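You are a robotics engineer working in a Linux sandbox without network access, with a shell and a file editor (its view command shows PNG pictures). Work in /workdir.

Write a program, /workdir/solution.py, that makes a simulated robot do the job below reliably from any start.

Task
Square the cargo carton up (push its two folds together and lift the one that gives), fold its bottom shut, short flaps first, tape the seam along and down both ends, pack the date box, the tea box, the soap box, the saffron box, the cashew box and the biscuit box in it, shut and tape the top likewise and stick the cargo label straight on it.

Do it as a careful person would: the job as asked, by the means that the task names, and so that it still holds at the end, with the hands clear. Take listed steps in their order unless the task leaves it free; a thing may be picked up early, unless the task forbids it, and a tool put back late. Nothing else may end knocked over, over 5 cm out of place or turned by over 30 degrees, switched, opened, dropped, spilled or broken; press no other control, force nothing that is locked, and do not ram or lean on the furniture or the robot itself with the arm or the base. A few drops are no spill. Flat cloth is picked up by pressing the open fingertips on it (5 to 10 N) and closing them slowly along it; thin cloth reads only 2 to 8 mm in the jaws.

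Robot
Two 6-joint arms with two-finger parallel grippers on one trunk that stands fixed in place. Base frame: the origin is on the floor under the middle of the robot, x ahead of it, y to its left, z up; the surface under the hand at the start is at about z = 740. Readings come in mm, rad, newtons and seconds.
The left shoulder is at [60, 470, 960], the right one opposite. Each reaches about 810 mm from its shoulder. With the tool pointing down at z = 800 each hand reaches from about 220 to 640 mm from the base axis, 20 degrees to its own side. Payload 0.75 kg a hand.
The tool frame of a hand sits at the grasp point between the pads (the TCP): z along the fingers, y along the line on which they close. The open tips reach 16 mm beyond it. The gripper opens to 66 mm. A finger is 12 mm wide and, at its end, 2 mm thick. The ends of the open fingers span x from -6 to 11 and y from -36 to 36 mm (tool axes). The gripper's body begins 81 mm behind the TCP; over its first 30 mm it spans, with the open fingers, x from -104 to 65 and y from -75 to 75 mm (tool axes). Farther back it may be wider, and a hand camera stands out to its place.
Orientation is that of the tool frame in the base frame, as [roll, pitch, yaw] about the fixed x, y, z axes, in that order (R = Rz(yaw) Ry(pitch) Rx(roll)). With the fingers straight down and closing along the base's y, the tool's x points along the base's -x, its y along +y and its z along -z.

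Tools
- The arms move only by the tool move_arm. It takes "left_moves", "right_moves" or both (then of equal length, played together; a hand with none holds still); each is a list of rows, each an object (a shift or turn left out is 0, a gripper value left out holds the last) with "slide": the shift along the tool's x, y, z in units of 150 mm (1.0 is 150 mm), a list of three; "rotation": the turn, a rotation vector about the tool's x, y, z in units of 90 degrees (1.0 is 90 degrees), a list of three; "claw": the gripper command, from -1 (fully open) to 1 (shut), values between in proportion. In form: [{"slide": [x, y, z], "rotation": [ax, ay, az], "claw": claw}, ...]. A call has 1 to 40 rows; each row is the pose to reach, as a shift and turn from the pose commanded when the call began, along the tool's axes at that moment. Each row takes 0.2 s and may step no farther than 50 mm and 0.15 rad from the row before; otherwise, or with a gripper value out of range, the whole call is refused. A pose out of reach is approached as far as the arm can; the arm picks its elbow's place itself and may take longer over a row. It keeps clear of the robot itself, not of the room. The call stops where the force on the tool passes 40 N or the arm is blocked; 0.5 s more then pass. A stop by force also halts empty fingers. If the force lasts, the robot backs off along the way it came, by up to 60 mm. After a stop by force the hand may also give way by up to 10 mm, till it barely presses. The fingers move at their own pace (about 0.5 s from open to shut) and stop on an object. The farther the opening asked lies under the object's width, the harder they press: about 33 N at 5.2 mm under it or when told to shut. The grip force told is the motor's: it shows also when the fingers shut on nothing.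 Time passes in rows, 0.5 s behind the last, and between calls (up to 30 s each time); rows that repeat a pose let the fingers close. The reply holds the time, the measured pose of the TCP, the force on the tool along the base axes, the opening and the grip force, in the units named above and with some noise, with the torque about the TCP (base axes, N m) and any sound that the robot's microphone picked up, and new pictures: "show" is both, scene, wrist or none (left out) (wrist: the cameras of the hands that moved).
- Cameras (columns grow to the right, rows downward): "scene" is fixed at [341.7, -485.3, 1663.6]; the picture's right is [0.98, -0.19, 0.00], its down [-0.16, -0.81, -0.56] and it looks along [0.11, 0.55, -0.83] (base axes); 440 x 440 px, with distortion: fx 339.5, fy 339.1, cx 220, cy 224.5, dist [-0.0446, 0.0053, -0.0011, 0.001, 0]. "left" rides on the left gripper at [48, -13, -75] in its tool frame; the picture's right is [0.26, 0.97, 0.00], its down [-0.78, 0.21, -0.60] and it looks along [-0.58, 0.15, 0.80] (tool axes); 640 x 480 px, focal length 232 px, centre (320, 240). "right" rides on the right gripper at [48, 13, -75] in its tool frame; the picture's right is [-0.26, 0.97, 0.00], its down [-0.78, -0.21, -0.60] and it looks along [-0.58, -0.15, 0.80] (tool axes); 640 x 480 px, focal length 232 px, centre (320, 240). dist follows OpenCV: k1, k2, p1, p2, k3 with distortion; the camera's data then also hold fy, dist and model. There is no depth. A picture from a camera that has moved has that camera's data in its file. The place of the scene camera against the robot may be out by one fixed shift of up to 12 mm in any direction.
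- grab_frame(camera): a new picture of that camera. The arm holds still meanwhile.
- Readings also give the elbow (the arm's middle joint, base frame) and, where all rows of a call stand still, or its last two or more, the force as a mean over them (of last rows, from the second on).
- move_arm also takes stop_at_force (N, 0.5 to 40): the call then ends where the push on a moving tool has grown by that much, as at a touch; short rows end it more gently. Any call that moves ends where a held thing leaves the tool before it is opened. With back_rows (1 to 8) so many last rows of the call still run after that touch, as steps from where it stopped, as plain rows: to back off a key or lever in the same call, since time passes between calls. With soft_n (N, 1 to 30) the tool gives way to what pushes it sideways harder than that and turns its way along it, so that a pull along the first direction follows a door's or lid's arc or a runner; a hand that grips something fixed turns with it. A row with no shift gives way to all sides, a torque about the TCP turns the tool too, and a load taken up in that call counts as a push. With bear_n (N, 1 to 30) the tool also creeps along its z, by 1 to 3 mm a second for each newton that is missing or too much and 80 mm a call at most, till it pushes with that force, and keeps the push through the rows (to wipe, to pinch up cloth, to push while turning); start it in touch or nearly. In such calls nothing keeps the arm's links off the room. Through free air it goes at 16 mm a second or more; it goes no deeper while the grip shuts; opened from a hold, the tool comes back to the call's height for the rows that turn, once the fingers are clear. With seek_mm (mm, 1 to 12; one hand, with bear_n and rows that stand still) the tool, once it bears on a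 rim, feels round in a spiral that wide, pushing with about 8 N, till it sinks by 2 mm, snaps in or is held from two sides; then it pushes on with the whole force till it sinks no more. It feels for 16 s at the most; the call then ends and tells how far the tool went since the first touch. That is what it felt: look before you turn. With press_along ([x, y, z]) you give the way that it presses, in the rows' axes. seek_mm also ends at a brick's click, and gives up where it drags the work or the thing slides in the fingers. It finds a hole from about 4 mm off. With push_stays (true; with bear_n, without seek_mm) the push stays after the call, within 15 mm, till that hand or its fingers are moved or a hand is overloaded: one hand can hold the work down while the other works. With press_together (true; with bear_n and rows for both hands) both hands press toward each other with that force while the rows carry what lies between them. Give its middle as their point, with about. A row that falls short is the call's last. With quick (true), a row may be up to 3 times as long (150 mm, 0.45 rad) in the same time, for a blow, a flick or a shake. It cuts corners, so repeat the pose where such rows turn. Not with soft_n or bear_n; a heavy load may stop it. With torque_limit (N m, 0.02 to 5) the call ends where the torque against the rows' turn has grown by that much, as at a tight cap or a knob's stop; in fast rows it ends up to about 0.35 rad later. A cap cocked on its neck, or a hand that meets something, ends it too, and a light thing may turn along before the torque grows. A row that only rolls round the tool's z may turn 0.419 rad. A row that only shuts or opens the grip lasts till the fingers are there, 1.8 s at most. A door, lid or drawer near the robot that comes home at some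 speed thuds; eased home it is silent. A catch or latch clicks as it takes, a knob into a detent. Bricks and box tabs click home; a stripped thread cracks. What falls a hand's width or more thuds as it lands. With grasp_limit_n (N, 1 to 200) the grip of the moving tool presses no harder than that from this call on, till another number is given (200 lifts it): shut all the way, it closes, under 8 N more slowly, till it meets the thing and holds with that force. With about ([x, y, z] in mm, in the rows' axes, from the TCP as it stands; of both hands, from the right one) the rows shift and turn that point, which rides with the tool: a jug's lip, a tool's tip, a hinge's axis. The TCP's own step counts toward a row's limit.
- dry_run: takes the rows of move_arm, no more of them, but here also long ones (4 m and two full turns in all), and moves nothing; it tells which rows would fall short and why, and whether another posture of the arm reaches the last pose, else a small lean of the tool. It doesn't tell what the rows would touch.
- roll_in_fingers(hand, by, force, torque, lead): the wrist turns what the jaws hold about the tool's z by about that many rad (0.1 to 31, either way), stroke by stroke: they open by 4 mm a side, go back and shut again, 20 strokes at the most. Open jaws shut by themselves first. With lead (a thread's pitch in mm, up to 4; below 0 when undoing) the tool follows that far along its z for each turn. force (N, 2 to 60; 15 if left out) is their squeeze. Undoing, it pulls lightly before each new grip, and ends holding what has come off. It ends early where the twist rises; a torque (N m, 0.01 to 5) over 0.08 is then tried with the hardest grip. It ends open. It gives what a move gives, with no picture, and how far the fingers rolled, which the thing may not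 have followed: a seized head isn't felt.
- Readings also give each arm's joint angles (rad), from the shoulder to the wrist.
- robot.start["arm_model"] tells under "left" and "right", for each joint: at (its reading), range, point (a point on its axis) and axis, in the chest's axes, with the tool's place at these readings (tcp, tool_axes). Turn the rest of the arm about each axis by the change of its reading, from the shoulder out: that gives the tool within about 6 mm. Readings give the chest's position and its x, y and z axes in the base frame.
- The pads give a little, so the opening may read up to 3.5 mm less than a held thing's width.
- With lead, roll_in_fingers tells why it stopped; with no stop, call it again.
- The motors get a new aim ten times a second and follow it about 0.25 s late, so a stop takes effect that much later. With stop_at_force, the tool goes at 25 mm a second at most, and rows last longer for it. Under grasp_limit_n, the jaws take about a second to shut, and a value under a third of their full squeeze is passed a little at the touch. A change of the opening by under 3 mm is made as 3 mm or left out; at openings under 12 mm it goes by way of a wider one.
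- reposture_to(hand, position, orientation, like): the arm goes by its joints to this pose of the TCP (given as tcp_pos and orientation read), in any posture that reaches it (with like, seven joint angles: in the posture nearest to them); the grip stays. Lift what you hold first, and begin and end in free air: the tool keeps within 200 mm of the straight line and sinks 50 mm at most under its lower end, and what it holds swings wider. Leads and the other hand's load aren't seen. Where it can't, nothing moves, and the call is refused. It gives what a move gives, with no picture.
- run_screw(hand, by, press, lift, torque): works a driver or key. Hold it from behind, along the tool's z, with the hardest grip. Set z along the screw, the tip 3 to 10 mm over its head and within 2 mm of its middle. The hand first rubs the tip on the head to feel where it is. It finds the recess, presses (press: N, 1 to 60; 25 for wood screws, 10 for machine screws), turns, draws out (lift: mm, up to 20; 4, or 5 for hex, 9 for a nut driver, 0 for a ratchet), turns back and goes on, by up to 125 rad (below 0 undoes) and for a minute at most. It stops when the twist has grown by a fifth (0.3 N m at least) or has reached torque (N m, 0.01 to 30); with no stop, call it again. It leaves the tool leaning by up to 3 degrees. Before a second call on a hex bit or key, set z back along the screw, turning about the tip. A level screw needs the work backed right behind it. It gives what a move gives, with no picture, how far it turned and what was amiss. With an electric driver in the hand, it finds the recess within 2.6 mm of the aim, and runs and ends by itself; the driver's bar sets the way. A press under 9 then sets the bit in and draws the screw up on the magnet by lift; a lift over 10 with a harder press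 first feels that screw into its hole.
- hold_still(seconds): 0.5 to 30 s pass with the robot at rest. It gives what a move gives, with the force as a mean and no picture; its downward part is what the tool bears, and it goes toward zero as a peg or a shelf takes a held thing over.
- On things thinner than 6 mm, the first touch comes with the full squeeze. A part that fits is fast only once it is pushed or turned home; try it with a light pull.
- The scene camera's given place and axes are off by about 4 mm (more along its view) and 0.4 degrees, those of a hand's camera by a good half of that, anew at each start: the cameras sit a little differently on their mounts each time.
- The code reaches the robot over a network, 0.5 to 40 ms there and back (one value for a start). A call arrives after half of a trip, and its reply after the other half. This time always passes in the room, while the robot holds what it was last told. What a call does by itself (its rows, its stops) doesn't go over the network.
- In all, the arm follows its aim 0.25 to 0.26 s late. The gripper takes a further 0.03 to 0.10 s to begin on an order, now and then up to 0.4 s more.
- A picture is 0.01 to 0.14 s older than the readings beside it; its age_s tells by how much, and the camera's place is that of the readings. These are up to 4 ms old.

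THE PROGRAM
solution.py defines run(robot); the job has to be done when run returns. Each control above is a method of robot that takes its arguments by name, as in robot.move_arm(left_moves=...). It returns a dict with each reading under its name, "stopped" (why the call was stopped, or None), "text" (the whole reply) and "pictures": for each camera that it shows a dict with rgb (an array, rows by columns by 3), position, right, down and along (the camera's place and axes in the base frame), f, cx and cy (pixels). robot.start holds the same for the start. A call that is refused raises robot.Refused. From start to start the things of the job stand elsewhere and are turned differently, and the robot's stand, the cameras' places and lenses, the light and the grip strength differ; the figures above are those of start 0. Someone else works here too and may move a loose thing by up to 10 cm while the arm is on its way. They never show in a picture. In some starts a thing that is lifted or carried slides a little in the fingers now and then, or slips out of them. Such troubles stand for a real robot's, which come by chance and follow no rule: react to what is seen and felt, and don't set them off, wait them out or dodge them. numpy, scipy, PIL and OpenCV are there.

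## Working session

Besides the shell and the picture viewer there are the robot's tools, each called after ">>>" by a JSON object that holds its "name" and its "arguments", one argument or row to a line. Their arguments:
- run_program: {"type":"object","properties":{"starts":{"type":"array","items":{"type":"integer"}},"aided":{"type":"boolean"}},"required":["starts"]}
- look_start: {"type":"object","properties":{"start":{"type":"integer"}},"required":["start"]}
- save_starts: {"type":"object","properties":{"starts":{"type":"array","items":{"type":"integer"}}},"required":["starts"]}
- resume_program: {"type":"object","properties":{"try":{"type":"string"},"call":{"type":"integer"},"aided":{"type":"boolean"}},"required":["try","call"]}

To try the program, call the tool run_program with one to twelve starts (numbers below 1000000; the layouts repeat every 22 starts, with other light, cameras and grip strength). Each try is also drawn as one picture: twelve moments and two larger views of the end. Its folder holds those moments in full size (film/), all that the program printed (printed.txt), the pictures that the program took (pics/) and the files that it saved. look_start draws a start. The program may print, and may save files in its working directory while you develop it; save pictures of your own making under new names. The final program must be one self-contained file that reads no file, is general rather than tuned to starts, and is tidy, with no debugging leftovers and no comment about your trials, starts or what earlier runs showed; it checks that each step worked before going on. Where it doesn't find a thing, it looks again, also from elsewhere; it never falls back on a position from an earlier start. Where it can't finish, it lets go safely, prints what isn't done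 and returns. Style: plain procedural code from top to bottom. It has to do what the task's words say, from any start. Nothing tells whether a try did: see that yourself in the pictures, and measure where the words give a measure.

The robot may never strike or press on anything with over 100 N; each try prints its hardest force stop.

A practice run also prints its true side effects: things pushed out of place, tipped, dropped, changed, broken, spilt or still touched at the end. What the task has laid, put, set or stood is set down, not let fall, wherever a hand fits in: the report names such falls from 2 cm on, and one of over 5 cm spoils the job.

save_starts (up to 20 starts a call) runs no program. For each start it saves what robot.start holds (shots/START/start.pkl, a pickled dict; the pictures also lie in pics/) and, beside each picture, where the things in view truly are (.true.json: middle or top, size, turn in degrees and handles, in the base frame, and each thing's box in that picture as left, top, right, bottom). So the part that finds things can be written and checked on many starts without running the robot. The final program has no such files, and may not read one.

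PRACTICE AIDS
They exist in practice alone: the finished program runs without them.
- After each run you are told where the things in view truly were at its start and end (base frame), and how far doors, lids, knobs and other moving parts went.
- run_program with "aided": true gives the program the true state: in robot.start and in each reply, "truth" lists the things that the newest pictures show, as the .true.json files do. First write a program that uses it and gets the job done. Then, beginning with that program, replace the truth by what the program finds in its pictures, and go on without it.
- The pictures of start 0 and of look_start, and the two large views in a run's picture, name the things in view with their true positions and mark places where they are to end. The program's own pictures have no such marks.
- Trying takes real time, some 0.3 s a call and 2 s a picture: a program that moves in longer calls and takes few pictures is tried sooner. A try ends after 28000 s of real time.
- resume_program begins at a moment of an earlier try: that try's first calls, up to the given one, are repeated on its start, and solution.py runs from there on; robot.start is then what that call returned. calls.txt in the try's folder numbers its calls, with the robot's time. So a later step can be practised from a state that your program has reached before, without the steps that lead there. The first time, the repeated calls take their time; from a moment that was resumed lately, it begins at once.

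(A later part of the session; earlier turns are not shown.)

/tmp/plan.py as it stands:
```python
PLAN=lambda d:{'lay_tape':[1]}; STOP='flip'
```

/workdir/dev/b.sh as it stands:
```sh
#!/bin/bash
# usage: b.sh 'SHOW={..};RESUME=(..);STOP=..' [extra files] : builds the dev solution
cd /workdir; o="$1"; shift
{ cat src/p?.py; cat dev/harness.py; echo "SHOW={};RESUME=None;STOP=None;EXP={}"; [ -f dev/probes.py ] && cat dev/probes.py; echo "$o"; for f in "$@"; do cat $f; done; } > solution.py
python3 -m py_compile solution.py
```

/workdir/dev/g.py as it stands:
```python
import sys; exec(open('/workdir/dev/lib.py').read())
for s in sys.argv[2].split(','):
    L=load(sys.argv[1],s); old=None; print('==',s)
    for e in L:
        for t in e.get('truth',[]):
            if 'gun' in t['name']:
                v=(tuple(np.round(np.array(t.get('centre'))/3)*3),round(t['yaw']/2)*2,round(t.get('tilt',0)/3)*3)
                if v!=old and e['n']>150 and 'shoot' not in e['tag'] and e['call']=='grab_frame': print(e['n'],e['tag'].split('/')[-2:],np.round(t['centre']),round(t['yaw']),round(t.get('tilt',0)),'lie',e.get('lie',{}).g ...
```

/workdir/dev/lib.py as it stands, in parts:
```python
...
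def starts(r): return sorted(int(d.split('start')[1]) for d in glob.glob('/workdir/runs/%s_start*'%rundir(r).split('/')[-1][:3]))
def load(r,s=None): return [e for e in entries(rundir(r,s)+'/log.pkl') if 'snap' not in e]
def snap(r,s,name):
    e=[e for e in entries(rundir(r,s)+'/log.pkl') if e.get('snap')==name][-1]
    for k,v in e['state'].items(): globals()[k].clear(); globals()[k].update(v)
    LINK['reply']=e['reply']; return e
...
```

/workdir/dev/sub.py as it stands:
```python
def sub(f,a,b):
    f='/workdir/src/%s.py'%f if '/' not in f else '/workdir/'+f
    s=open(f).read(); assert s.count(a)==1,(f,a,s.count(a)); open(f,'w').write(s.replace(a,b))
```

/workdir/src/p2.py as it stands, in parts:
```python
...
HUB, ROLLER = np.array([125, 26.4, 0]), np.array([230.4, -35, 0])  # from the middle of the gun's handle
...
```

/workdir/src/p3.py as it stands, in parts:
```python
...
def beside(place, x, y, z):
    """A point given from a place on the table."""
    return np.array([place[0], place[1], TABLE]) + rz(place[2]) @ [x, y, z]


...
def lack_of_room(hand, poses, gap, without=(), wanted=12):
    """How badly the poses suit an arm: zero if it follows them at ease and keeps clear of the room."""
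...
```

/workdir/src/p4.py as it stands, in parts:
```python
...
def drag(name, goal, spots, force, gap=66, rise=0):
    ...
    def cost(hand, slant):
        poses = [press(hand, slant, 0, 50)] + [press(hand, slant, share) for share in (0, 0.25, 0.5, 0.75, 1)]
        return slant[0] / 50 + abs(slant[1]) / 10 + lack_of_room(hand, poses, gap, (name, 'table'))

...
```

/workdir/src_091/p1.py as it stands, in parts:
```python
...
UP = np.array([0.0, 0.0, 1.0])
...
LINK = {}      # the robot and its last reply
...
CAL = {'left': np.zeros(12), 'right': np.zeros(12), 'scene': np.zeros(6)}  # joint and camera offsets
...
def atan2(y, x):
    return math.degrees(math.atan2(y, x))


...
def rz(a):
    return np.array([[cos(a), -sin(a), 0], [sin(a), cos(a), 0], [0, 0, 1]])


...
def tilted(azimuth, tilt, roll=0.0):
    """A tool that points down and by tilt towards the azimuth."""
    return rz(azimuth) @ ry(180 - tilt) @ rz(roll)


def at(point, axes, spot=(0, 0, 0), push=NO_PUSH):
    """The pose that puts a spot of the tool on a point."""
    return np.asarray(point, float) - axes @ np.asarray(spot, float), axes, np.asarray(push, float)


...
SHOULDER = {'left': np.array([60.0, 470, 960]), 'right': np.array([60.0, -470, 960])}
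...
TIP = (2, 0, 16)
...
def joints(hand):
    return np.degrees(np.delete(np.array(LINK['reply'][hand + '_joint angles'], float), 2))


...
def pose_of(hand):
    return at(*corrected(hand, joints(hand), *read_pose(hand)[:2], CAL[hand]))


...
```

>>> {"name": "run_program", "arguments": {
  "starts": [80,81,88],
  "aided": true
}}

```text
start 80: the program ran to its end; ended at 1600 s after 440 calls; force stops 0; side effects: none; picture: runs/094_start80/film.png
truly, at the start (base frame, mm): cargo carton middle [513.0, 170.0, 742.0], turned -89.0 degrees; date box middle [296.0, 331.0, 758.0], turned 13.0 degrees; cargo carton inside top [468.0, 170.0, 828.0], turned -89.0 degrees; tea box middle [477.0, 539.0, 760.0], turned -108.0 degrees; soap box middle [312.0, 448.0, 755.0], turned 37.0 degrees; saffron box middle [417.0, 385.0, 751.0], turned -177.0 degrees; cashew box middle [555.0, 346.0, 759.0], turned 10.0 degrees; biscuit box middle [633.0, 425.0, 757.0], turned 176.0 degrees; cargo label middle [312.0, -309.0, 815.0], turned -67.0 degrees; cargo carton back bottom flap middle [421.0, -1.0, 752.0], turned to 0.0 degrees (shut 90.0, open 0.0); cargo carton front bottom flap middle [419.0, 169.0, 742.0], turned to 0.0 degrees (shut 90.0, open 0.0); cargo carton back wall middle [515.0, 1.0, 752.0], turned to 178.0 degrees (shut 90.0, open 0.0); cargo carton left bottom flap middle [423.0, 205.0, 749.0], turned to 0.0 degrees (shut 90.0, open 0.0); label feeder middle [336.0, -298.0, 777.0], turned -67.0 degrees; cargo carton left wall middle [513.0, 206.0, 749.0], turned to 2.0 degrees (shut 90.0, open 0.0); cargo carton back top flap middle [609.0, 2.0, 752.0], turned to 0.0 degrees (shut 90.0, open 0.0)
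truly, at the end (base frame, mm): cargo carton middle [349.0, -106.0, 876.0], turned -31.0 degrees; date box middle [296.0, 331.0, 758.0], turned 13.0 degrees; cargo carton inside top [394.0, -32.0, 921.0], turned -31.0 degrees; tea box middle [477.0, 539.0, 760.0], turned -108.0 degrees; soap box middle [312.0, 448.0, 755.0], turned 37.0 degrees; saffron box middle [417.0, 385.0, 751.0], turned -177.0 degrees; cashew box middle [555.0, 346.0, 759.0], turned 10.0 degrees; biscuit box middle [633.0, 425.0, 757.0], turned 176.0 degrees; cargo label middle [312.0, -309.0, 815.0], turned -67.0 degrees; label feeder middle [336.0, -298.0, 777.0], turned -67.0 degrees; cargo carton front bottom flap middle [367.0, -76.0, 953.0], turned to 53.1 degrees (shut 90.0, open 0.0); cargo carton right bottom flap middle [465.0, -72.0, 924.0], turned to 88.9 degrees (shut 90.0, open 0.0); cargo carton front top flap middle [350.0, -105.0, 783.0], turned to 2.1 degrees (shut 90.0, open 0.0); cargo carton right wall middle [501.0, -96.0, 876.0], turned to 87.9 degrees (shut 90.0, open 0.0); cargo carton left wall middle [292.0, 30.0, 876.0], turned to 87.9 degrees (shut 90.0, open 0.0); cargo carton left bottom flap middle [328.0, 6.0, 924.0], turned to 88.9 degrees (shut 90.0, open 0.0)
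truly, parts that move: cargo carton back bottom flap turns from 90 (shut) to 0 (open) degrees: 0 at the start, -2.6 to 90.3 on the way, 53.1 at the end; cargo carton front bottom flap turns from 90 (shut) to 0 (open) degrees: 0 at the start, -1.5 to 90.3 on the way, 53.1 at the end; cargo carton back wall turns from 90 (shut) to 0 (open) degrees: 178 at the start, 45 to 178 on the way, 92.1 at the end; cargo carton left bottom flap turns from 90 (shut) to 0 (open) degrees: 0 at the start, 0 to 111 on the way, 88.9 at the end; cargo carton left wall turns from 90 (shut) to 0 (open) degrees: 2 at the start, 2 to 108.5 on the way, 87.9 at the end; cargo carton back top flap turns from 90 (shut) to 0 (open) degrees: 0 at the start, -2.4 to 0 on the way, -0.8 at the end; cargo carton left top flap turns from 90 (shut) to 0 (open) degrees: 0 at the start, 0 to 0 on the way, -0 at the end; cargo carton right bottom flap turns from 90 (shut) to 0 (open) degrees: -0 at the start, -0 to 110.2 on the way, 88.9 at the end
Taping is broken off, as the tape gun slipped.
Stopped, as a pose is out of the right arm's reach. Not done: tape1, flip, pack, slide, shut2, tape2, label, home.

start 81: the program ran to its end; ended at 459 s after 201 calls; force stops 0; side effects: none; picture: runs/094_start81/film.png
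truly, at the start (base frame, mm): cargo carton middle [370.0, 135.0, 742.0], turned -90.0 degrees; date box middle [543.0, 393.0, 758.0], turned -116.0 degrees; cargo carton inside top [325.0, 135.0, 828.0], turned -90.0 degrees; tea box middle [430.0, 392.0, 760.0], turned 12.0 degrees; soap box middle [392.0, 303.0, 755.0], turned -179.0 degrees; saffron box middle [273.0, 359.0, 751.0], turned 15.0 degrees; cashew box middle [484.0, 522.0, 759.0], turned -122.0 degrees; biscuit box middle [263.0, 542.0, 757.0], turned -77.0 degrees; cargo label middle [270.0, -265.0, 815.0], turned -90.0 degrees; cargo carton back bottom flap middle [276.0, -35.0, 752.0], turned to 0.0 degrees (shut 90.0, open 0.0); cargo carton front bottom flap middle [276.0, 135.0, 742.0], turned to 0.0 degrees (shut 90.0, open 0.0); cargo carton left bottom flap middle [280.0, 170.0, 749.0], turned to 0.0 degrees (shut 90.0, open 0.0); cargo carton back wall middle [370.0, -35.0, 752.0], turned to 178.0 degrees (shut 90.0, open 0.0); cargo carton left wall middle [370.0, 170.0, 749.0], turned to 2.0 degrees (shut 90.0, open 0.0); cargo carton back top flap middle [464.0, -35.0, 752.0], turned to 0.0 degrees (shut 90.0, open 0.0); cargo carton front top flap middle [464.0, 135.0, 742.0], turned to 0.0 degrees (shut 90.0, open 0.0)
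truly, at the end (base frame, mm): cargo carton middle [338.0, -104.0, 876.0], turned -33.0 degrees; date box middle [543.0, 393.0, 758.0], turned -116.0 degrees; tea box middle [430.0, 392.0, 760.0], turned 12.0 degrees; soap box middle [392.0, 303.0, 755.0], turned -179.0 degrees; saffron box middle [273.0, 359.0, 751.0], turned 15.0 degrees; cashew box middle [484.0, 522.0, 759.0], turned -122.0 degrees; biscuit box middle [263.0, 542.0, 757.0], turned -77.0 degrees; cargo label middle [270.0, -265.0, 815.0], turned -90.0 degrees; label feeder middle [296.0, -265.0, 777.0], turned -90.0 degrees; cargo carton front bottom flap middle [357.0, -76.0, 953.0], turned to 53.1 degrees (shut 90.0, open 0.0); cargo carton right bottom flap middle [455.0, -76.0, 924.0], turned to 88.9 degrees (shut 90.0, open 0.0); cargo carton front top flap middle [339.0, -103.0, 783.0], turned to 2.0 degrees (shut 90.0, open 0.0); red tape gun middle [589.0, -246.0, 827.0], turned 113.0 degrees; cargo carton left wall middle [287.0, 34.0, 876.0], turned to 87.8 degrees (shut 90.0, open 0.0); cargo carton left bottom flap middle [322.0, 8.0, 924.0], turned to 88.9 degrees (shut 90.0, open 0.0); cargo carton back wall middle [439.0, 37.0, 876.0], turned to 92.2 degrees (shut 90.0, open 0.0)
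truly, parts that move: cargo carton back bottom flap turns from 90 (shut) to 0 (open) degrees: 0 at the start, -2.7 to 90.3 on the way, 53.1 at the end; cargo carton front bottom flap turns from 90 (shut) to 0 (open) degrees: 0 at the start, -1.5 to 90.3 on the way, 53.1 at the end; cargo carton left bottom flap turns from 90 (shut) to 0 (open) degrees: 0 at the start, 0 to 111.9 on the way, 88.9 at the end; cargo carton back wall turns from 90 (shut) to 0 (open) degrees: 178 at the start, 45 to 178 on the way, 92.2 at the end; cargo carton left wall turns from 90 (shut) to 0 (open) degrees: 2 at the start, 2 to 109.4 on the way, 87.8 at the end; cargo carton back top flap turns from 90 (shut) to 0 (open) degrees: 0 at the start, -1.7 to 0.1 on the way, -0.8 at the end; cargo carton front top flap turns from 90 (shut) to 0 (open) degrees: 0 at the start, 0 to 6.8 on the way, 2 at the end; cargo carton left top flap turns from 90 (shut) to 0 (open) degrees: 0 at the start, 0 to 0 on the way, -0 at the end
Taping is broken off, as the tape gun slipped.
Stopped, as the gun is nowhere to be seen. Not done: tape1, flip, pack, slide, shut2, tape2, label, home.

start 88: the program ran to its end; ended at 747 s after 278 calls; force stops 0; side effects: none; picture: runs/094_start88/film.png
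truly, at the start (base frame, mm): cargo carton middle [427.0, 107.0, 742.0], turned -73.0 degrees; date box middle [347.0, 339.0, 758.0], turned -76.0 degrees; cargo carton inside top [385.0, 94.0, 828.0], turned -73.0 degrees; tea box middle [352.0, 494.0, 760.0], turned -90.0 degrees; soap box middle [657.0, 161.0, 755.0], turned 98.0 degrees; saffron box middle [480.0, 331.0, 751.0], turned -47.0 degrees; cashew box middle [605.0, 279.0, 759.0], turned 175.0 degrees; biscuit box middle [533.0, 547.0, 757.0], turned 87.0 degrees; cargo label middle [360.0, -310.0, 815.0], turned -65.0 degrees; cargo carton front bottom flap middle [338.0, 80.0, 742.0], turned to 0.0 degrees (shut 90.0, open 0.0); cargo carton left bottom flap middle [331.0, 115.0, 749.0], turned to 0.0 degrees (shut 90.0, open 0.0); cargo carton back bottom flap middle [387.0, -83.0, 752.0], turned to 0.0 degrees (shut 90.0, open 0.0); cargo carton left wall middle [417.0, 141.0, 749.0], turned to 2.0 degrees (shut 90.0, open 0.0); cargo carton back wall middle [477.0, -55.0, 752.0], turned to 178.0 degrees (shut 90.0, open 0.0); cargo carton left top flap middle [503.0, 167.0, 749.0], turned to 0.0 degrees (shut 90.0, open 0.0); cargo carton front top flap middle [517.0, 135.0, 742.0], turned to 0.0 degrees (shut 90.0, open 0.0)
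truly, at the end (base frame, mm): cargo carton middle [331.0, -108.0, 876.0], turned -32.0 degrees; date box middle [347.0, 339.0, 758.0], turned -76.0 degrees; cargo carton inside top [378.0, -35.0, 921.0], turned -32.0 degrees; tea box middle [352.0, 494.0, 760.0], turned -90.0 degrees; soap box middle [657.0, 161.0, 755.0], turned 98.0 degrees; saffron box middle [480.0, 331.0, 751.0], turned -47.0 degrees; cashew box middle [605.0, 279.0, 759.0], turned 175.0 degrees; biscuit box middle [533.0, 547.0, 757.0], turned 87.0 degrees; cargo label middle [360.0, -310.0, 815.0], turned -65.0 degrees; label feeder middle [383.0, -299.0, 777.0], turned -65.0 degrees; cargo carton front bottom flap middle [350.0, -79.0, 953.0], turned to 53.1 degrees (shut 90.0, open 0.0); cargo carton right bottom flap middle [447.0, -77.0, 924.0], turned to 88.9 degrees (shut 90.0, open 0.0); cargo carton right wall middle [483.0, -101.0, 876.0], turned to 87.9 degrees (shut 90.0, open 0.0); cargo carton front top flap middle [332.0, -107.0, 783.0], turned to 2.1 degrees (shut 90.0, open 0.0); cargo carton left wall middle [277.0, 29.0, 876.0], turned to 87.9 degrees (shut 90.0, open 0.0); cargo carton left bottom flap middle [313.0, 5.0, 924.0], turned to 88.9 degrees (shut 90.0, open 0.0)
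truly, parts that move: cargo carton front bottom flap turns from 90 (shut) to 0 (open) degrees: 0 at the start, -1.5 to 90.3 on the way, 53.1 at the end; cargo carton left bottom flap turns from 90 (shut) to 0 (open) degrees: 0 at the start, 0 to 111.6 on the way, 88.9 at the end; cargo carton back bottom flap turns from 90 (shut) to 0 (open) degrees: 0 at the start, -2.4 to 90.3 on the way, 53.1 at the end; cargo carton left wall turns from 90 (shut) to 0 (open) degrees: 2 at the start, 2 to 135 on the way, 87.9 at the end; cargo carton back wall turns from 90 (shut) to 0 (open) degrees: 178 at the start, 45 to 178 on the way, 92.1 at the end; cargo carton left top flap turns from 90 (shut) to 0 (open) degrees: 0 at the start, 0 to 0 on the way, 0 at the end; cargo carton front top flap turns from 90 (shut) to 0 (open) degrees: 0 at the start, 0 to 8.8 on the way, 2.1 at the end; cargo carton back top flap turns from 90 (shut) to 0 (open) degrees: 0 at the start, -4.4 to 0 on the way, -0.4 at the end
Taping is broken off, as the tape gun slipped.
Stopped, as a pose is out of the right arm's reach. Not done: tape1, flip, pack, slide, shut2, tape2, label, home.
```

```bash
cd /workdir; for n in 80 81 88; do echo == $n; grep -E 'DROP|NEED|!!|drag gun' runs/094_start$n/out.txt | cut -c1-130 | sed -n '2,9p'; done; python3 dev/g.py 094 80,81,88 | cut -c1-100 | awk '/==/{c=0} c++<9'; python3 dev/v.py 094 88 200 212 red | cut -c1-160
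```

```text
== 80
154 !! DROP lay_tape/travel/emulate:2130 16 32 [ 590.6 -309.  1062. ]
154 NEED tape_seam/lay_tape/need:2031 the tape gun slipped
181 drag gun [ 659.  -402.   126.4] [ 727.4 -351.6  126.4]
198 drag gun [ 771.2 -335.6  104.6] [ 731.2 -335.6  104.6]
212 drag gun [ 770.7 -334.7  104.2] [ 730.7 -334.7  104.2]
226 drag gun [ 770.8 -334.6  104.1] [ 730.8 -334.6  104.1]
240 drag gun [ 770.5 -334.9  103.9] [ 730.5 -334.9  103.9]
246 drag gun [ 768.3 -336.1  104.4] [ 728.3 -336.1  104.4]
== 81
161 !! DROP lay_tape/travel/emulate:2130 23 29 [ 593.3 -272.8 1113.9]
161 NEED tape_seam/lay_tape/need:2031 the tape gun slipped
195 NEED locate/locate/need:2031 the gun is nowhere to be seen
== 88
150 drag gun [ 661.6 -357.2   75.8] [ 661.6 -357.2   54.8]
170 !! lay_tape/travel/emulate:2129 None heard: thud
172 !! DROP lay_tape/travel/emulate:2130 18 31 [ 616.8 -321.6 1051.2]
172 NEED tape_seam/lay_tape/need:2031 the tape gun slipped
197 drag gun [ 673.1 -406.1  118.4] [ 747.9 -365.7  118.4]
209 drag gun [ 789.  -350.4   99.9] [ 689.  -350.4   99.9]
218 drag gun [ 799.6 -348.9   99.1] [ 699.6 -328.9   99.1]
227 drag gun [ 806.  -347.9   97.7] [ 706.  -327.9   97.7]
== 80
160 ['tape_seam', 'put_gun_down:1547'] [ 689. -426.  789.] 127 90 lie None
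197 ['drag', 'drag:1098'] [ 797. -363.  769.] 105 0 lie None
319 ['drag', 'drag:1098'] [ 803. -360.  769.] 105 0 lie None
333 ['drag', 'drag:1098'] [ 808. -359.  769.] 104 0 lie None
347 ['drag', 'drag:1098'] [ 813. -358.  769.] 103 0 lie None
361 ['drag', 'drag:1098'] [ 818. -357.  769.] 103 0 lie None
375 ['drag', 'drag:1098'] [ 824. -356.  769.] 102 0 lie None
389 ['drag', 'drag:1098'] [ 826. -355.  769.] 101 0 lie None
== 81
157 ['see_gun', 'see_gun:1485'] [ 520. -370.  905.] 81 15 lie None
167 ['tape_seam', 'put_gun_down:1547'] [ 589. -246.  827.] 114 90 lie None
183 ['sweep', 'look:605'] [ 589. -246.  827.] 113 90 lie None
== 88
152 ['drag', 'come_over:977'] [ 658. -390.  769.] 76 0 lie None
158 ['drag', 'drag:1098'] [ 643. -387.  769.] 57 0 lie None
168 ['see_gun', 'see_gun:1485'] [ 641. -386.  915.] 58 0 lie None
178 ['tape_seam', 'put_gun_down:1547'] [ 687. -431.  789.] 118 90 lie None
208 ['drag', 'drag:1098'] [ 801. -378.  769.] 100 0 lie None
217 ['drag', 'drag:1098'] [ 807. -378.  769.] 99 0 lie None
226 ['drag', 'drag:1098'] [ 812. -377.  769.] 98 0 lie None
235 ['drag', 'drag:1098'] [ 818. -376.  769.] 98 0 lie None
200 come_over:977 C=(331 -108 876) y-32 t90 red tape =(687 -431 789) y118 t90 w=88 rb=89 lb=89
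201 travel:481 R(1 -3 3) F(-0 -0 -1) g66
203 travel:481 R(-1 -0 -1) F(0 0 -0) g0
204 drag:1093 R(-0 -1 -1) F(0 -0 2) g0 ft=2
205 drag:1094 R(-0 -0 -1) F(-1 -0 0) g0
206 drag:1095 R(1 1 -2) F(6 1 -0) g0 red tape =(801 -378 769) y100 t0
207 drag:1096 R(1 2 3) F(5 2 -0) g0
210 travel:481 R(-1 -1 -4) F(0 1 2) g56
```

```bash
cd /workdir; python3 dev/v.py 094 88 208 218 red | cut -c1-160; python3 dev/v.py 094 80 198 214 red | cut -c1-160; cat > /tmp/t.py <<'E'
exec(open('/workdir/dev/lib.py').read())
L=load('094','88')
for e in L:
    if 209<=e['n']<=218 and e['call']=='move_arm':
        LINK['reply']=e; CAL.update(e['cal']); p,R,_=pose_of('right'); print(e['n'],p+R@TIP,'tilt',np.degrees(np.arccos(-R[2,2])).round(),R[:,1].round(2),joints('right'))
out=[]
for s in range(22):
    for f in glob.glob('/workdir/shots/%d/pics/*scene.true.json'%s)[:1]:
        T=json.load(open(f)); T=T if isinstance(T,list) else T.get('things',T)
        for t in T:
            if 'gun' in t['name']: out.append((s,*np.round(np.array(t['handles'][0])+rz(t['yaw'])@HUB)[:2].astype(int).tolist()))
print(out)
E
python3 /tmp/t.py
```

```text
208 drag:1098 C=(331 -108 876) y-32 t90 red tape =(801 -378 769) y100 t0 w=88 rb=89 lb=89
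210 travel:481 R(-1 -1 -4) F(0 1 2) g56
213 drag:1093 R(-0 1 1) F(-6 -1 3) g56
214 drag:1094 R(2 0 6) F(1 -0 13) g56
215 drag:1095 R(-0 -2 -1) F(3 1 -3) g56 red tape =(807 -378 769) y99 t0 ft=2
216 drag:1096 R(-0 -0 -0) F(3 0 -2) g56
198 drag:1098 C=(349 -106 876) y-31 t90 red tape =(797 -363 769) y105 t0 w=88 rb=89 lb=89
199 travel:481 R(-0 1 -2) F(0 -1 1) g56
202 travel:481 R(0 1 7) F(-2 -1 -2) g66 bb=53
204 travel:481 R(-3 -1 -6) F(2 1 1) g56
205 drag:1093 R(-0 0 -0) F(-4 -1 2) g56
206 drag:1094 R(1 0 1) F(-1 -1 12) g56
207 drag:1095 R(-0 0 -1) F(4 1 -3) g56
208 drag:1096 R(1 0 -1) F(4 1 -2) g56
211 travel:481 R(-1 1 0) F(0 0 -2) g66
213 travel:481 R(1 -1 1) F(-4 -0 2) g56
210 [ 788.1 -351.6  839.5] tilt 69.0 [-0.2  1.  -0. ] [ 10.8  56.1  66.3  -1.4 -11.5  -1.5]
213 [ 788.7 -349.4  806.6] tilt 70.0 [-0.2  1.   0. ] [ 10.8  60.5  64.6  -2.9 -14.7   0.1]
214 [ 790.6 -350.3  800.2] tilt 71.0 [-0.2  1.  -0. ] [ 10.8  62.   63.6  -1.8 -15.7  -1.3]
215 [ 688.6 -352.1  804.8] tilt 70.0 [-0.1  1.   0. ] [ 12.9  46.7  97.1   1.8 -33.7  -3.1]
216 [ 688.8 -350.9  863.6] tilt 70.0 [-0.2  1.   0. ] [ 12.9  38.3  99.    2.1 -27.2  -3.4]
[]
```

```bash
cd /workdir; cat > /tmp/t.py <<'E'
exec(open('/workdir/dev/lib.py').read())
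snap('094','88','end')
for x in (700,740,770,790,810):
  start=np.array([x,-350,100.]); goal=start+[-100,0,0]; hand='right'
  def press(slant, share, lift=0):
        way = beside(start, 0,0,54) - SHOULDER[hand]
        place = start + (goal - start) * share
        axes = tilted(atan2(way[1], way[0]) + slant[1], slant[0])
        return at(beside(place, 0,0,54) + lift * UP, axes, TIP)
  print(x,[[int(lack_of_room(hand,[press((t,s),0,50)]+[press((t,s),k/4) for k in range(5)],56,('gun','table'))) for t in range(25,71,5)] for s in (0,20,-20)])
for r in ('089','088','085','086','087'):
  try: print(sorted((s%22,int(snap(r,s,'square')['state']['PLACE']['gun'][0])) for s in starts(r)))
  except Exception as e: print(r,e)
E
python3 /tmp/t.py
```

```text
700 [[0, 0, 4, 12, 14, 15, 13, 4, 0, 3], [0, 0, 0, 0, 0, 0, 0, 0, 0, 3], [0, 0, 0, 0, 0, 3, 5, 5, 5, 22]]
740 [[12, 2, 0, 7, 1000, 14, 14, 11, 2, 0], [16, 7, 1, 0, 0, 0, 0, 0, 0, 0], [16, 7, 1, 0, 0, 0, 0, 0, 0, 2]]
770 [[1000, 21, 11, 7, 12, 14, 15, 15, 8, 0], [1000, 25, 17, 9, 4, 2, 1, 1, 2, 3], [1000, 25, 17, 9, 4, 2, 1, 1, 2, 3]]
790 [[1000, 1000, 1000, 16, 16, 18, 17, 17, 15, 8], [1000, 1000, 1000, 1000, 1000, 8, 6, 6, 6, 7], [1000, 1000, 1000, 1000, 1000, 8, 6, 6, 6, 7]]
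810 [[1000, 1000, 1000, 1000, 1000, 1000, 22, 23, 22, 16], [1000, 1000, 1000, 1000, 1000, 1000, 1000, 1000, 1000, 1000], [1000, 1000, 1000, 1000, 1000, 1000, 1000, 1000, 1000, 1000]]
[(0, 716), (1, 634), (3, 519), (5, 713), (6, 524), (9, 630), (10, 583), (10, 583), (11, 614), (11, 616), (16, 553), (19, 643)]
[(0, 747), (5, 725), (6, 529), (7, 530), (10, 630), (11, 592), (12, 585), (13, 625), (15, 532), (16, 537), (17, 629), (19, 652)]
085 list index out of range
[(2, 613), (5, 722), (6, 528), (7, 530), (10, 629), (11, 599), (12, 586), (13, 625), (15, 531), (16, 537), (17, 630), (19, 652)]
[(7, 530), (12, 585), (19, 651)]
```

```bash
cd /workdir; cat > /tmp/e.py <<'E'
exec(open('/workdir/dev/sub.py').read())
sub('p4',"return slant[0] / 50 + abs(slant[1]) / 10 + lack","return slant[0] / 50 + max(0, slant[0] - 52) / 2 + abs(slant[1]) / 10 + lack")
E
python3 /tmp/e.py;  dev/b.sh "SHOW={}" dev/x2.py /tmp/plan.py; python3 dev/dr.py all 2>&1 | grep -c FAIL
```

```text
0
```

>>> {"name": "run_program", "arguments": {
  "starts": [80,88],
  "aided": true
}}

```text
start 80: the program ran to its end; ended at 657 s after 290 calls; force stops 0; side effects: none; picture: runs/095_start80/film.png
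truly, at the start (base frame, mm): cargo carton middle [513.0, 170.0, 742.0], turned -89.0 degrees; date box middle [296.0, 331.0, 758.0], turned 13.0 degrees; cargo carton inside top [468.0, 170.0, 828.0], turned -89.0 degrees; tea box middle [477.0, 539.0, 760.0], turned -108.0 degrees; soap box middle [312.0, 448.0, 755.0], turned 37.0 degrees; saffron box middle [417.0, 385.0, 751.0], turned -177.0 degrees; cashew box middle [555.0, 346.0, 759.0], turned 10.0 degrees; biscuit box middle [633.0, 425.0, 757.0], turned 176.0 degrees; cargo label middle [312.0, -309.0, 815.0], turned -67.0 degrees; cargo carton back bottom flap middle [421.0, -1.0, 752.0], turned to 0.0 degrees (shut 90.0, open 0.0); cargo carton front bottom flap middle [419.0, 169.0, 742.0], turned to 0.0 degrees (shut 90.0, open 0.0); cargo carton back wall middle [515.0, 1.0, 752.0], turned to 178.0 degrees (shut 90.0, open 0.0); cargo carton left bottom flap middle [423.0, 205.0, 749.0], turned to 0.0 degrees (shut 90.0, open 0.0); label feeder middle [336.0, -298.0, 777.0], turned -67.0 degrees; cargo carton left wall middle [513.0, 206.0, 749.0], turned to 2.0 degrees (shut 90.0, open 0.0); cargo carton back top flap middle [609.0, 2.0, 752.0], turned to 0.0 degrees (shut 90.0, open 0.0)
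truly, at the end (base frame, mm): cargo carton middle [351.0, -109.0, 876.0], turned -32.0 degrees; date box middle [296.0, 331.0, 758.0], turned 13.0 degrees; cargo carton inside top [396.0, -35.0, 921.0], turned -32.0 degrees; tea box middle [477.0, 539.0, 760.0], turned -108.0 degrees; soap box middle [312.0, 448.0, 755.0], turned 37.0 degrees; saffron box middle [417.0, 385.0, 751.0], turned -177.0 degrees; cashew box middle [555.0, 346.0, 759.0], turned 10.0 degrees; biscuit box middle [633.0, 425.0, 757.0], turned 176.0 degrees; cargo label middle [312.0, -309.0, 815.0], turned -67.0 degrees; cargo carton right bottom flap middle [467.0, -77.0, 923.0], turned to 90.0 degrees (shut 90.0, open 0.0); cargo carton right wall middle [503.0, -100.0, 876.0], turned to 87.7 degrees (shut 90.0, open 0.0); cargo carton front bottom flap middle [373.0, -72.0, 927.0], turned to 90.2 degrees (shut 90.0, open 0.0); cargo carton back bottom flap middle [424.0, -1.0, 927.0], turned to 90.3 degrees (shut 90.0, open 0.0); cargo carton right top flap middle [502.0, -101.0, 787.0], turned to -0.0 degrees (shut 90.0, open 0.0); red tape gun middle [532.0, -323.0, 769.0], turned 74.0 degrees; cargo carton back wall middle [447.0, 36.0, 876.0], turned to 92.3 degrees (shut 90.0, open 0.0)
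truly, parts that move: cargo carton back bottom flap turns from 90 (shut) to 0 (open) degrees: 0 at the start, -2.7 to 90.3 on the way, 90.3 at the end; cargo carton front bottom flap turns from 90 (shut) to 0 (open) degrees: 0 at the start, -1.5 to 90.3 on the way, 90.2 at the end; cargo carton back wall turns from 90 (shut) to 0 (open) degrees: 178 at the start, 45 to 178 on the way, 92.3 at the end; cargo carton left bottom flap turns from 90 (shut) to 0 (open) degrees: 0 at the start, 0 to 110.5 on the way, 90 at the end; cargo carton left wall turns from 90 (shut) to 0 (open) degrees: 2 at the start, 2 to 109.2 on the way, 87.7 at the end; cargo carton back top flap turns from 90 (shut) to 0 (open) degrees: 0 at the start, -2.2 to 0.4 on the way, 0.3 at the end; cargo carton left top flap turns from 90 (shut) to 0 (open) degrees: 0 at the start, 0 to 0 on the way, 0 at the end; cargo carton right bottom flap turns from 90 (shut) to 0 (open) degrees: -0 at the start, -0 to 109 on the way, 90 at the end
Taping is broken off, as the tape gun slipped.

start 88: the program ran to its end; ended at 1419 s after 555 calls; force stops 0; side effects: none; picture: runs/095_start88/film.png
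truly, at the start (base frame, mm): cargo carton middle [427.0, 107.0, 742.0], turned -73.0 degrees; date box middle [347.0, 339.0, 758.0], turned -76.0 degrees; cargo carton inside top [385.0, 94.0, 828.0], turned -73.0 degrees; tea box middle [352.0, 494.0, 760.0], turned -90.0 degrees; soap box middle [657.0, 161.0, 755.0], turned 98.0 degrees; saffron box middle [480.0, 331.0, 751.0], turned -47.0 degrees; cashew box middle [605.0, 279.0, 759.0], turned 175.0 degrees; biscuit box middle [533.0, 547.0, 757.0], turned 87.0 degrees; cargo label middle [360.0, -310.0, 815.0], turned -65.0 degrees; cargo carton front bottom flap middle [338.0, 80.0, 742.0], turned to 0.0 degrees (shut 90.0, open 0.0); cargo carton left bottom flap middle [331.0, 115.0, 749.0], turned to 0.0 degrees (shut 90.0, open 0.0); cargo carton back bottom flap middle [387.0, -83.0, 752.0], turned to 0.0 degrees (shut 90.0, open 0.0); cargo carton left wall middle [417.0, 141.0, 749.0], turned to 2.0 degrees (shut 90.0, open 0.0); cargo carton back wall middle [477.0, -55.0, 752.0], turned to 178.0 degrees (shut 90.0, open 0.0); cargo carton left top flap middle [503.0, 167.0, 749.0], turned to 0.0 degrees (shut 90.0, open 0.0); cargo carton front top flap middle [517.0, 135.0, 742.0], turned to 0.0 degrees (shut 90.0, open 0.0)
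truly, at the end (base frame, mm): cargo carton middle [343.0, -97.0, 876.0], turned -33.0 degrees; date box middle [347.0, 339.0, 758.0], turned -76.0 degrees; cargo carton inside top [390.0, -24.0, 921.0], turned -33.0 degrees; tea box middle [352.0, 494.0, 760.0], turned -90.0 degrees; soap box middle [657.0, 161.0, 755.0], turned 98.0 degrees; saffron box middle [480.0, 331.0, 751.0], turned -47.0 degrees; cashew box middle [605.0, 279.0, 759.0], turned 175.0 degrees; biscuit box middle [533.0, 547.0, 757.0], turned 87.0 degrees; cargo label middle [360.0, -310.0, 815.0], turned -65.0 degrees; cargo carton right wall middle [495.0, -92.0, 876.0], turned to 87.8 degrees (shut 90.0, open 0.0); cargo carton right bottom flap middle [460.0, -68.0, 923.0], turned to 90.0 degrees (shut 90.0, open 0.0); cargo carton front bottom flap middle [367.0, -61.0, 927.0], turned to 90.2 degrees (shut 90.0, open 0.0); cargo carton right top flap middle [495.0, -92.0, 787.0], turned to -0.0 degrees (shut 90.0, open 0.0); cargo carton back bottom flap middle [419.0, 9.0, 927.0], turned to 90.3 degrees (shut 90.0, open 0.0); label feeder middle [383.0, -299.0, 777.0], turned -65.0 degrees; red tape gun middle [563.0, -368.0, 769.0], turned 93.0 degrees
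truly, parts that move: cargo carton front bottom flap turns from 90 (shut) to 0 (open) degrees: 0 at the start, -1.5 to 90.3 on the way, 90.2 at the end; cargo carton left bottom flap turns from 90 (shut) to 0 (open) degrees: 0 at the start, 0 to 114.8 on the way, 90 at the end; cargo carton back bottom flap turns from 90 (shut) to 0 (open) degrees: 0 at the start, -2.5 to 90.3 on the way, 90.3 at the end; cargo carton left wall turns from 90 (shut) to 0 (open) degrees: 2 at the start, 2 to 135 on the way, 87.8 at the end; cargo carton back wall turns from 90 (shut) to 0 (open) degrees: 178 at the start, 45 to 178 on the way, 92.2 at the end; cargo carton left top flap turns from 90 (shut) to 0 (open) degrees: 0 at the start, 0 to 0 on the way, 0 at the end; cargo carton front top flap turns from 90 (shut) to 0 (open) degrees: 0 at the start, 0 to 6.9 on the way, 1.7 at the end; cargo carton back top flap turns from 90 (shut) to 0 (open) degrees: 0 at the start, -2.2 to 1.6 on the way, 1.6 at the end
Taping is broken off, as the tape gun slipped.
```

```bash
cd /workdir; cp -r src src_095; dev/b.sh "SHOW={}"; df -h /workdir | tail -1; du -sh runs; cat dev/s.sh; ls dev
```

```text
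/dev/vda        252G   15G   67G  19% /
14G	runs
#!/bin/bash
# s.sh run : unusual lines of all starts
r=${1:--}; [ $r = - ] && r=$(ls /workdir/runs | sort | tail -1 | cut -c1-3)
for d in $(ls -d /workdir/runs/${r}_* | sort -t t -k3 -n); do echo "## $(basename $d)"; grep -E '!!|NEED|REFUSED|locate|tape False|see_label|^[0-9]+ label|Error|drag [^c]|laid.*(False|t[1-9])' $d/out.txt | grep -v "heard: snap$\|locate carton" | sed 's/; the commanded pose is now the measured one//; s/out of reach, approached as far as the arm can/OOR/; s/the held thing left the tool/LEFT/' | cut -c1-${2:-170}; done
b.sh
cache
cal.pkl
cal_free.pkl
camerr.py
dr.py
drstubs.py
dry.py
e1.py
e10.py
e11.py
e12.py
e13.py
e14.py
e15.py
e16.py
e17.py
e18.py
e19.py
e2.py
e20.py
e21.py
e22.py
e23.py
e24.py
e25.py
e26.py
e27.py
e28.py
e29.py
e3.py
e30.py
e31.py
e32.py
e33.py
e34.py
e35.py
e36.py
e37.py
e38.py
e39.py
e4.py
e40.py
e41.py
e42.py
e43.py
e44.py
e45.py
e46.py
e47.py
e48.py
e49.py
e5.py
e50.py
e6.py
e7.py
e8.py
e9.py
fr.py
fr2.py
fx.py
fx2.py
fx3.py
fx4.py
g.py
gun.py
harness.py
kin.py
layouts.pkl
layouts.py
lib.py
lib0.py
margin.py
mk.sh
mont.py
mot.py
mot_old.py
o.sh
o2.sh
off.py
probes.py
s.sh
steps.py
sub.py
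t.py
t10.py
t11.py
t12.py
t13.py
t14.py
t15.py
t16.py
t17.py
t18.py
t19.py
t2.py
t20.py
t21.py
t22.py
t23.py
t3.py
t30.py
t4.py
t5.py
t6.py
t7.py
t8.py
t9.py
tpl.pkl
truecam.py
up.py
v.py
vis.py
world.py
x1.py
x2.py
```

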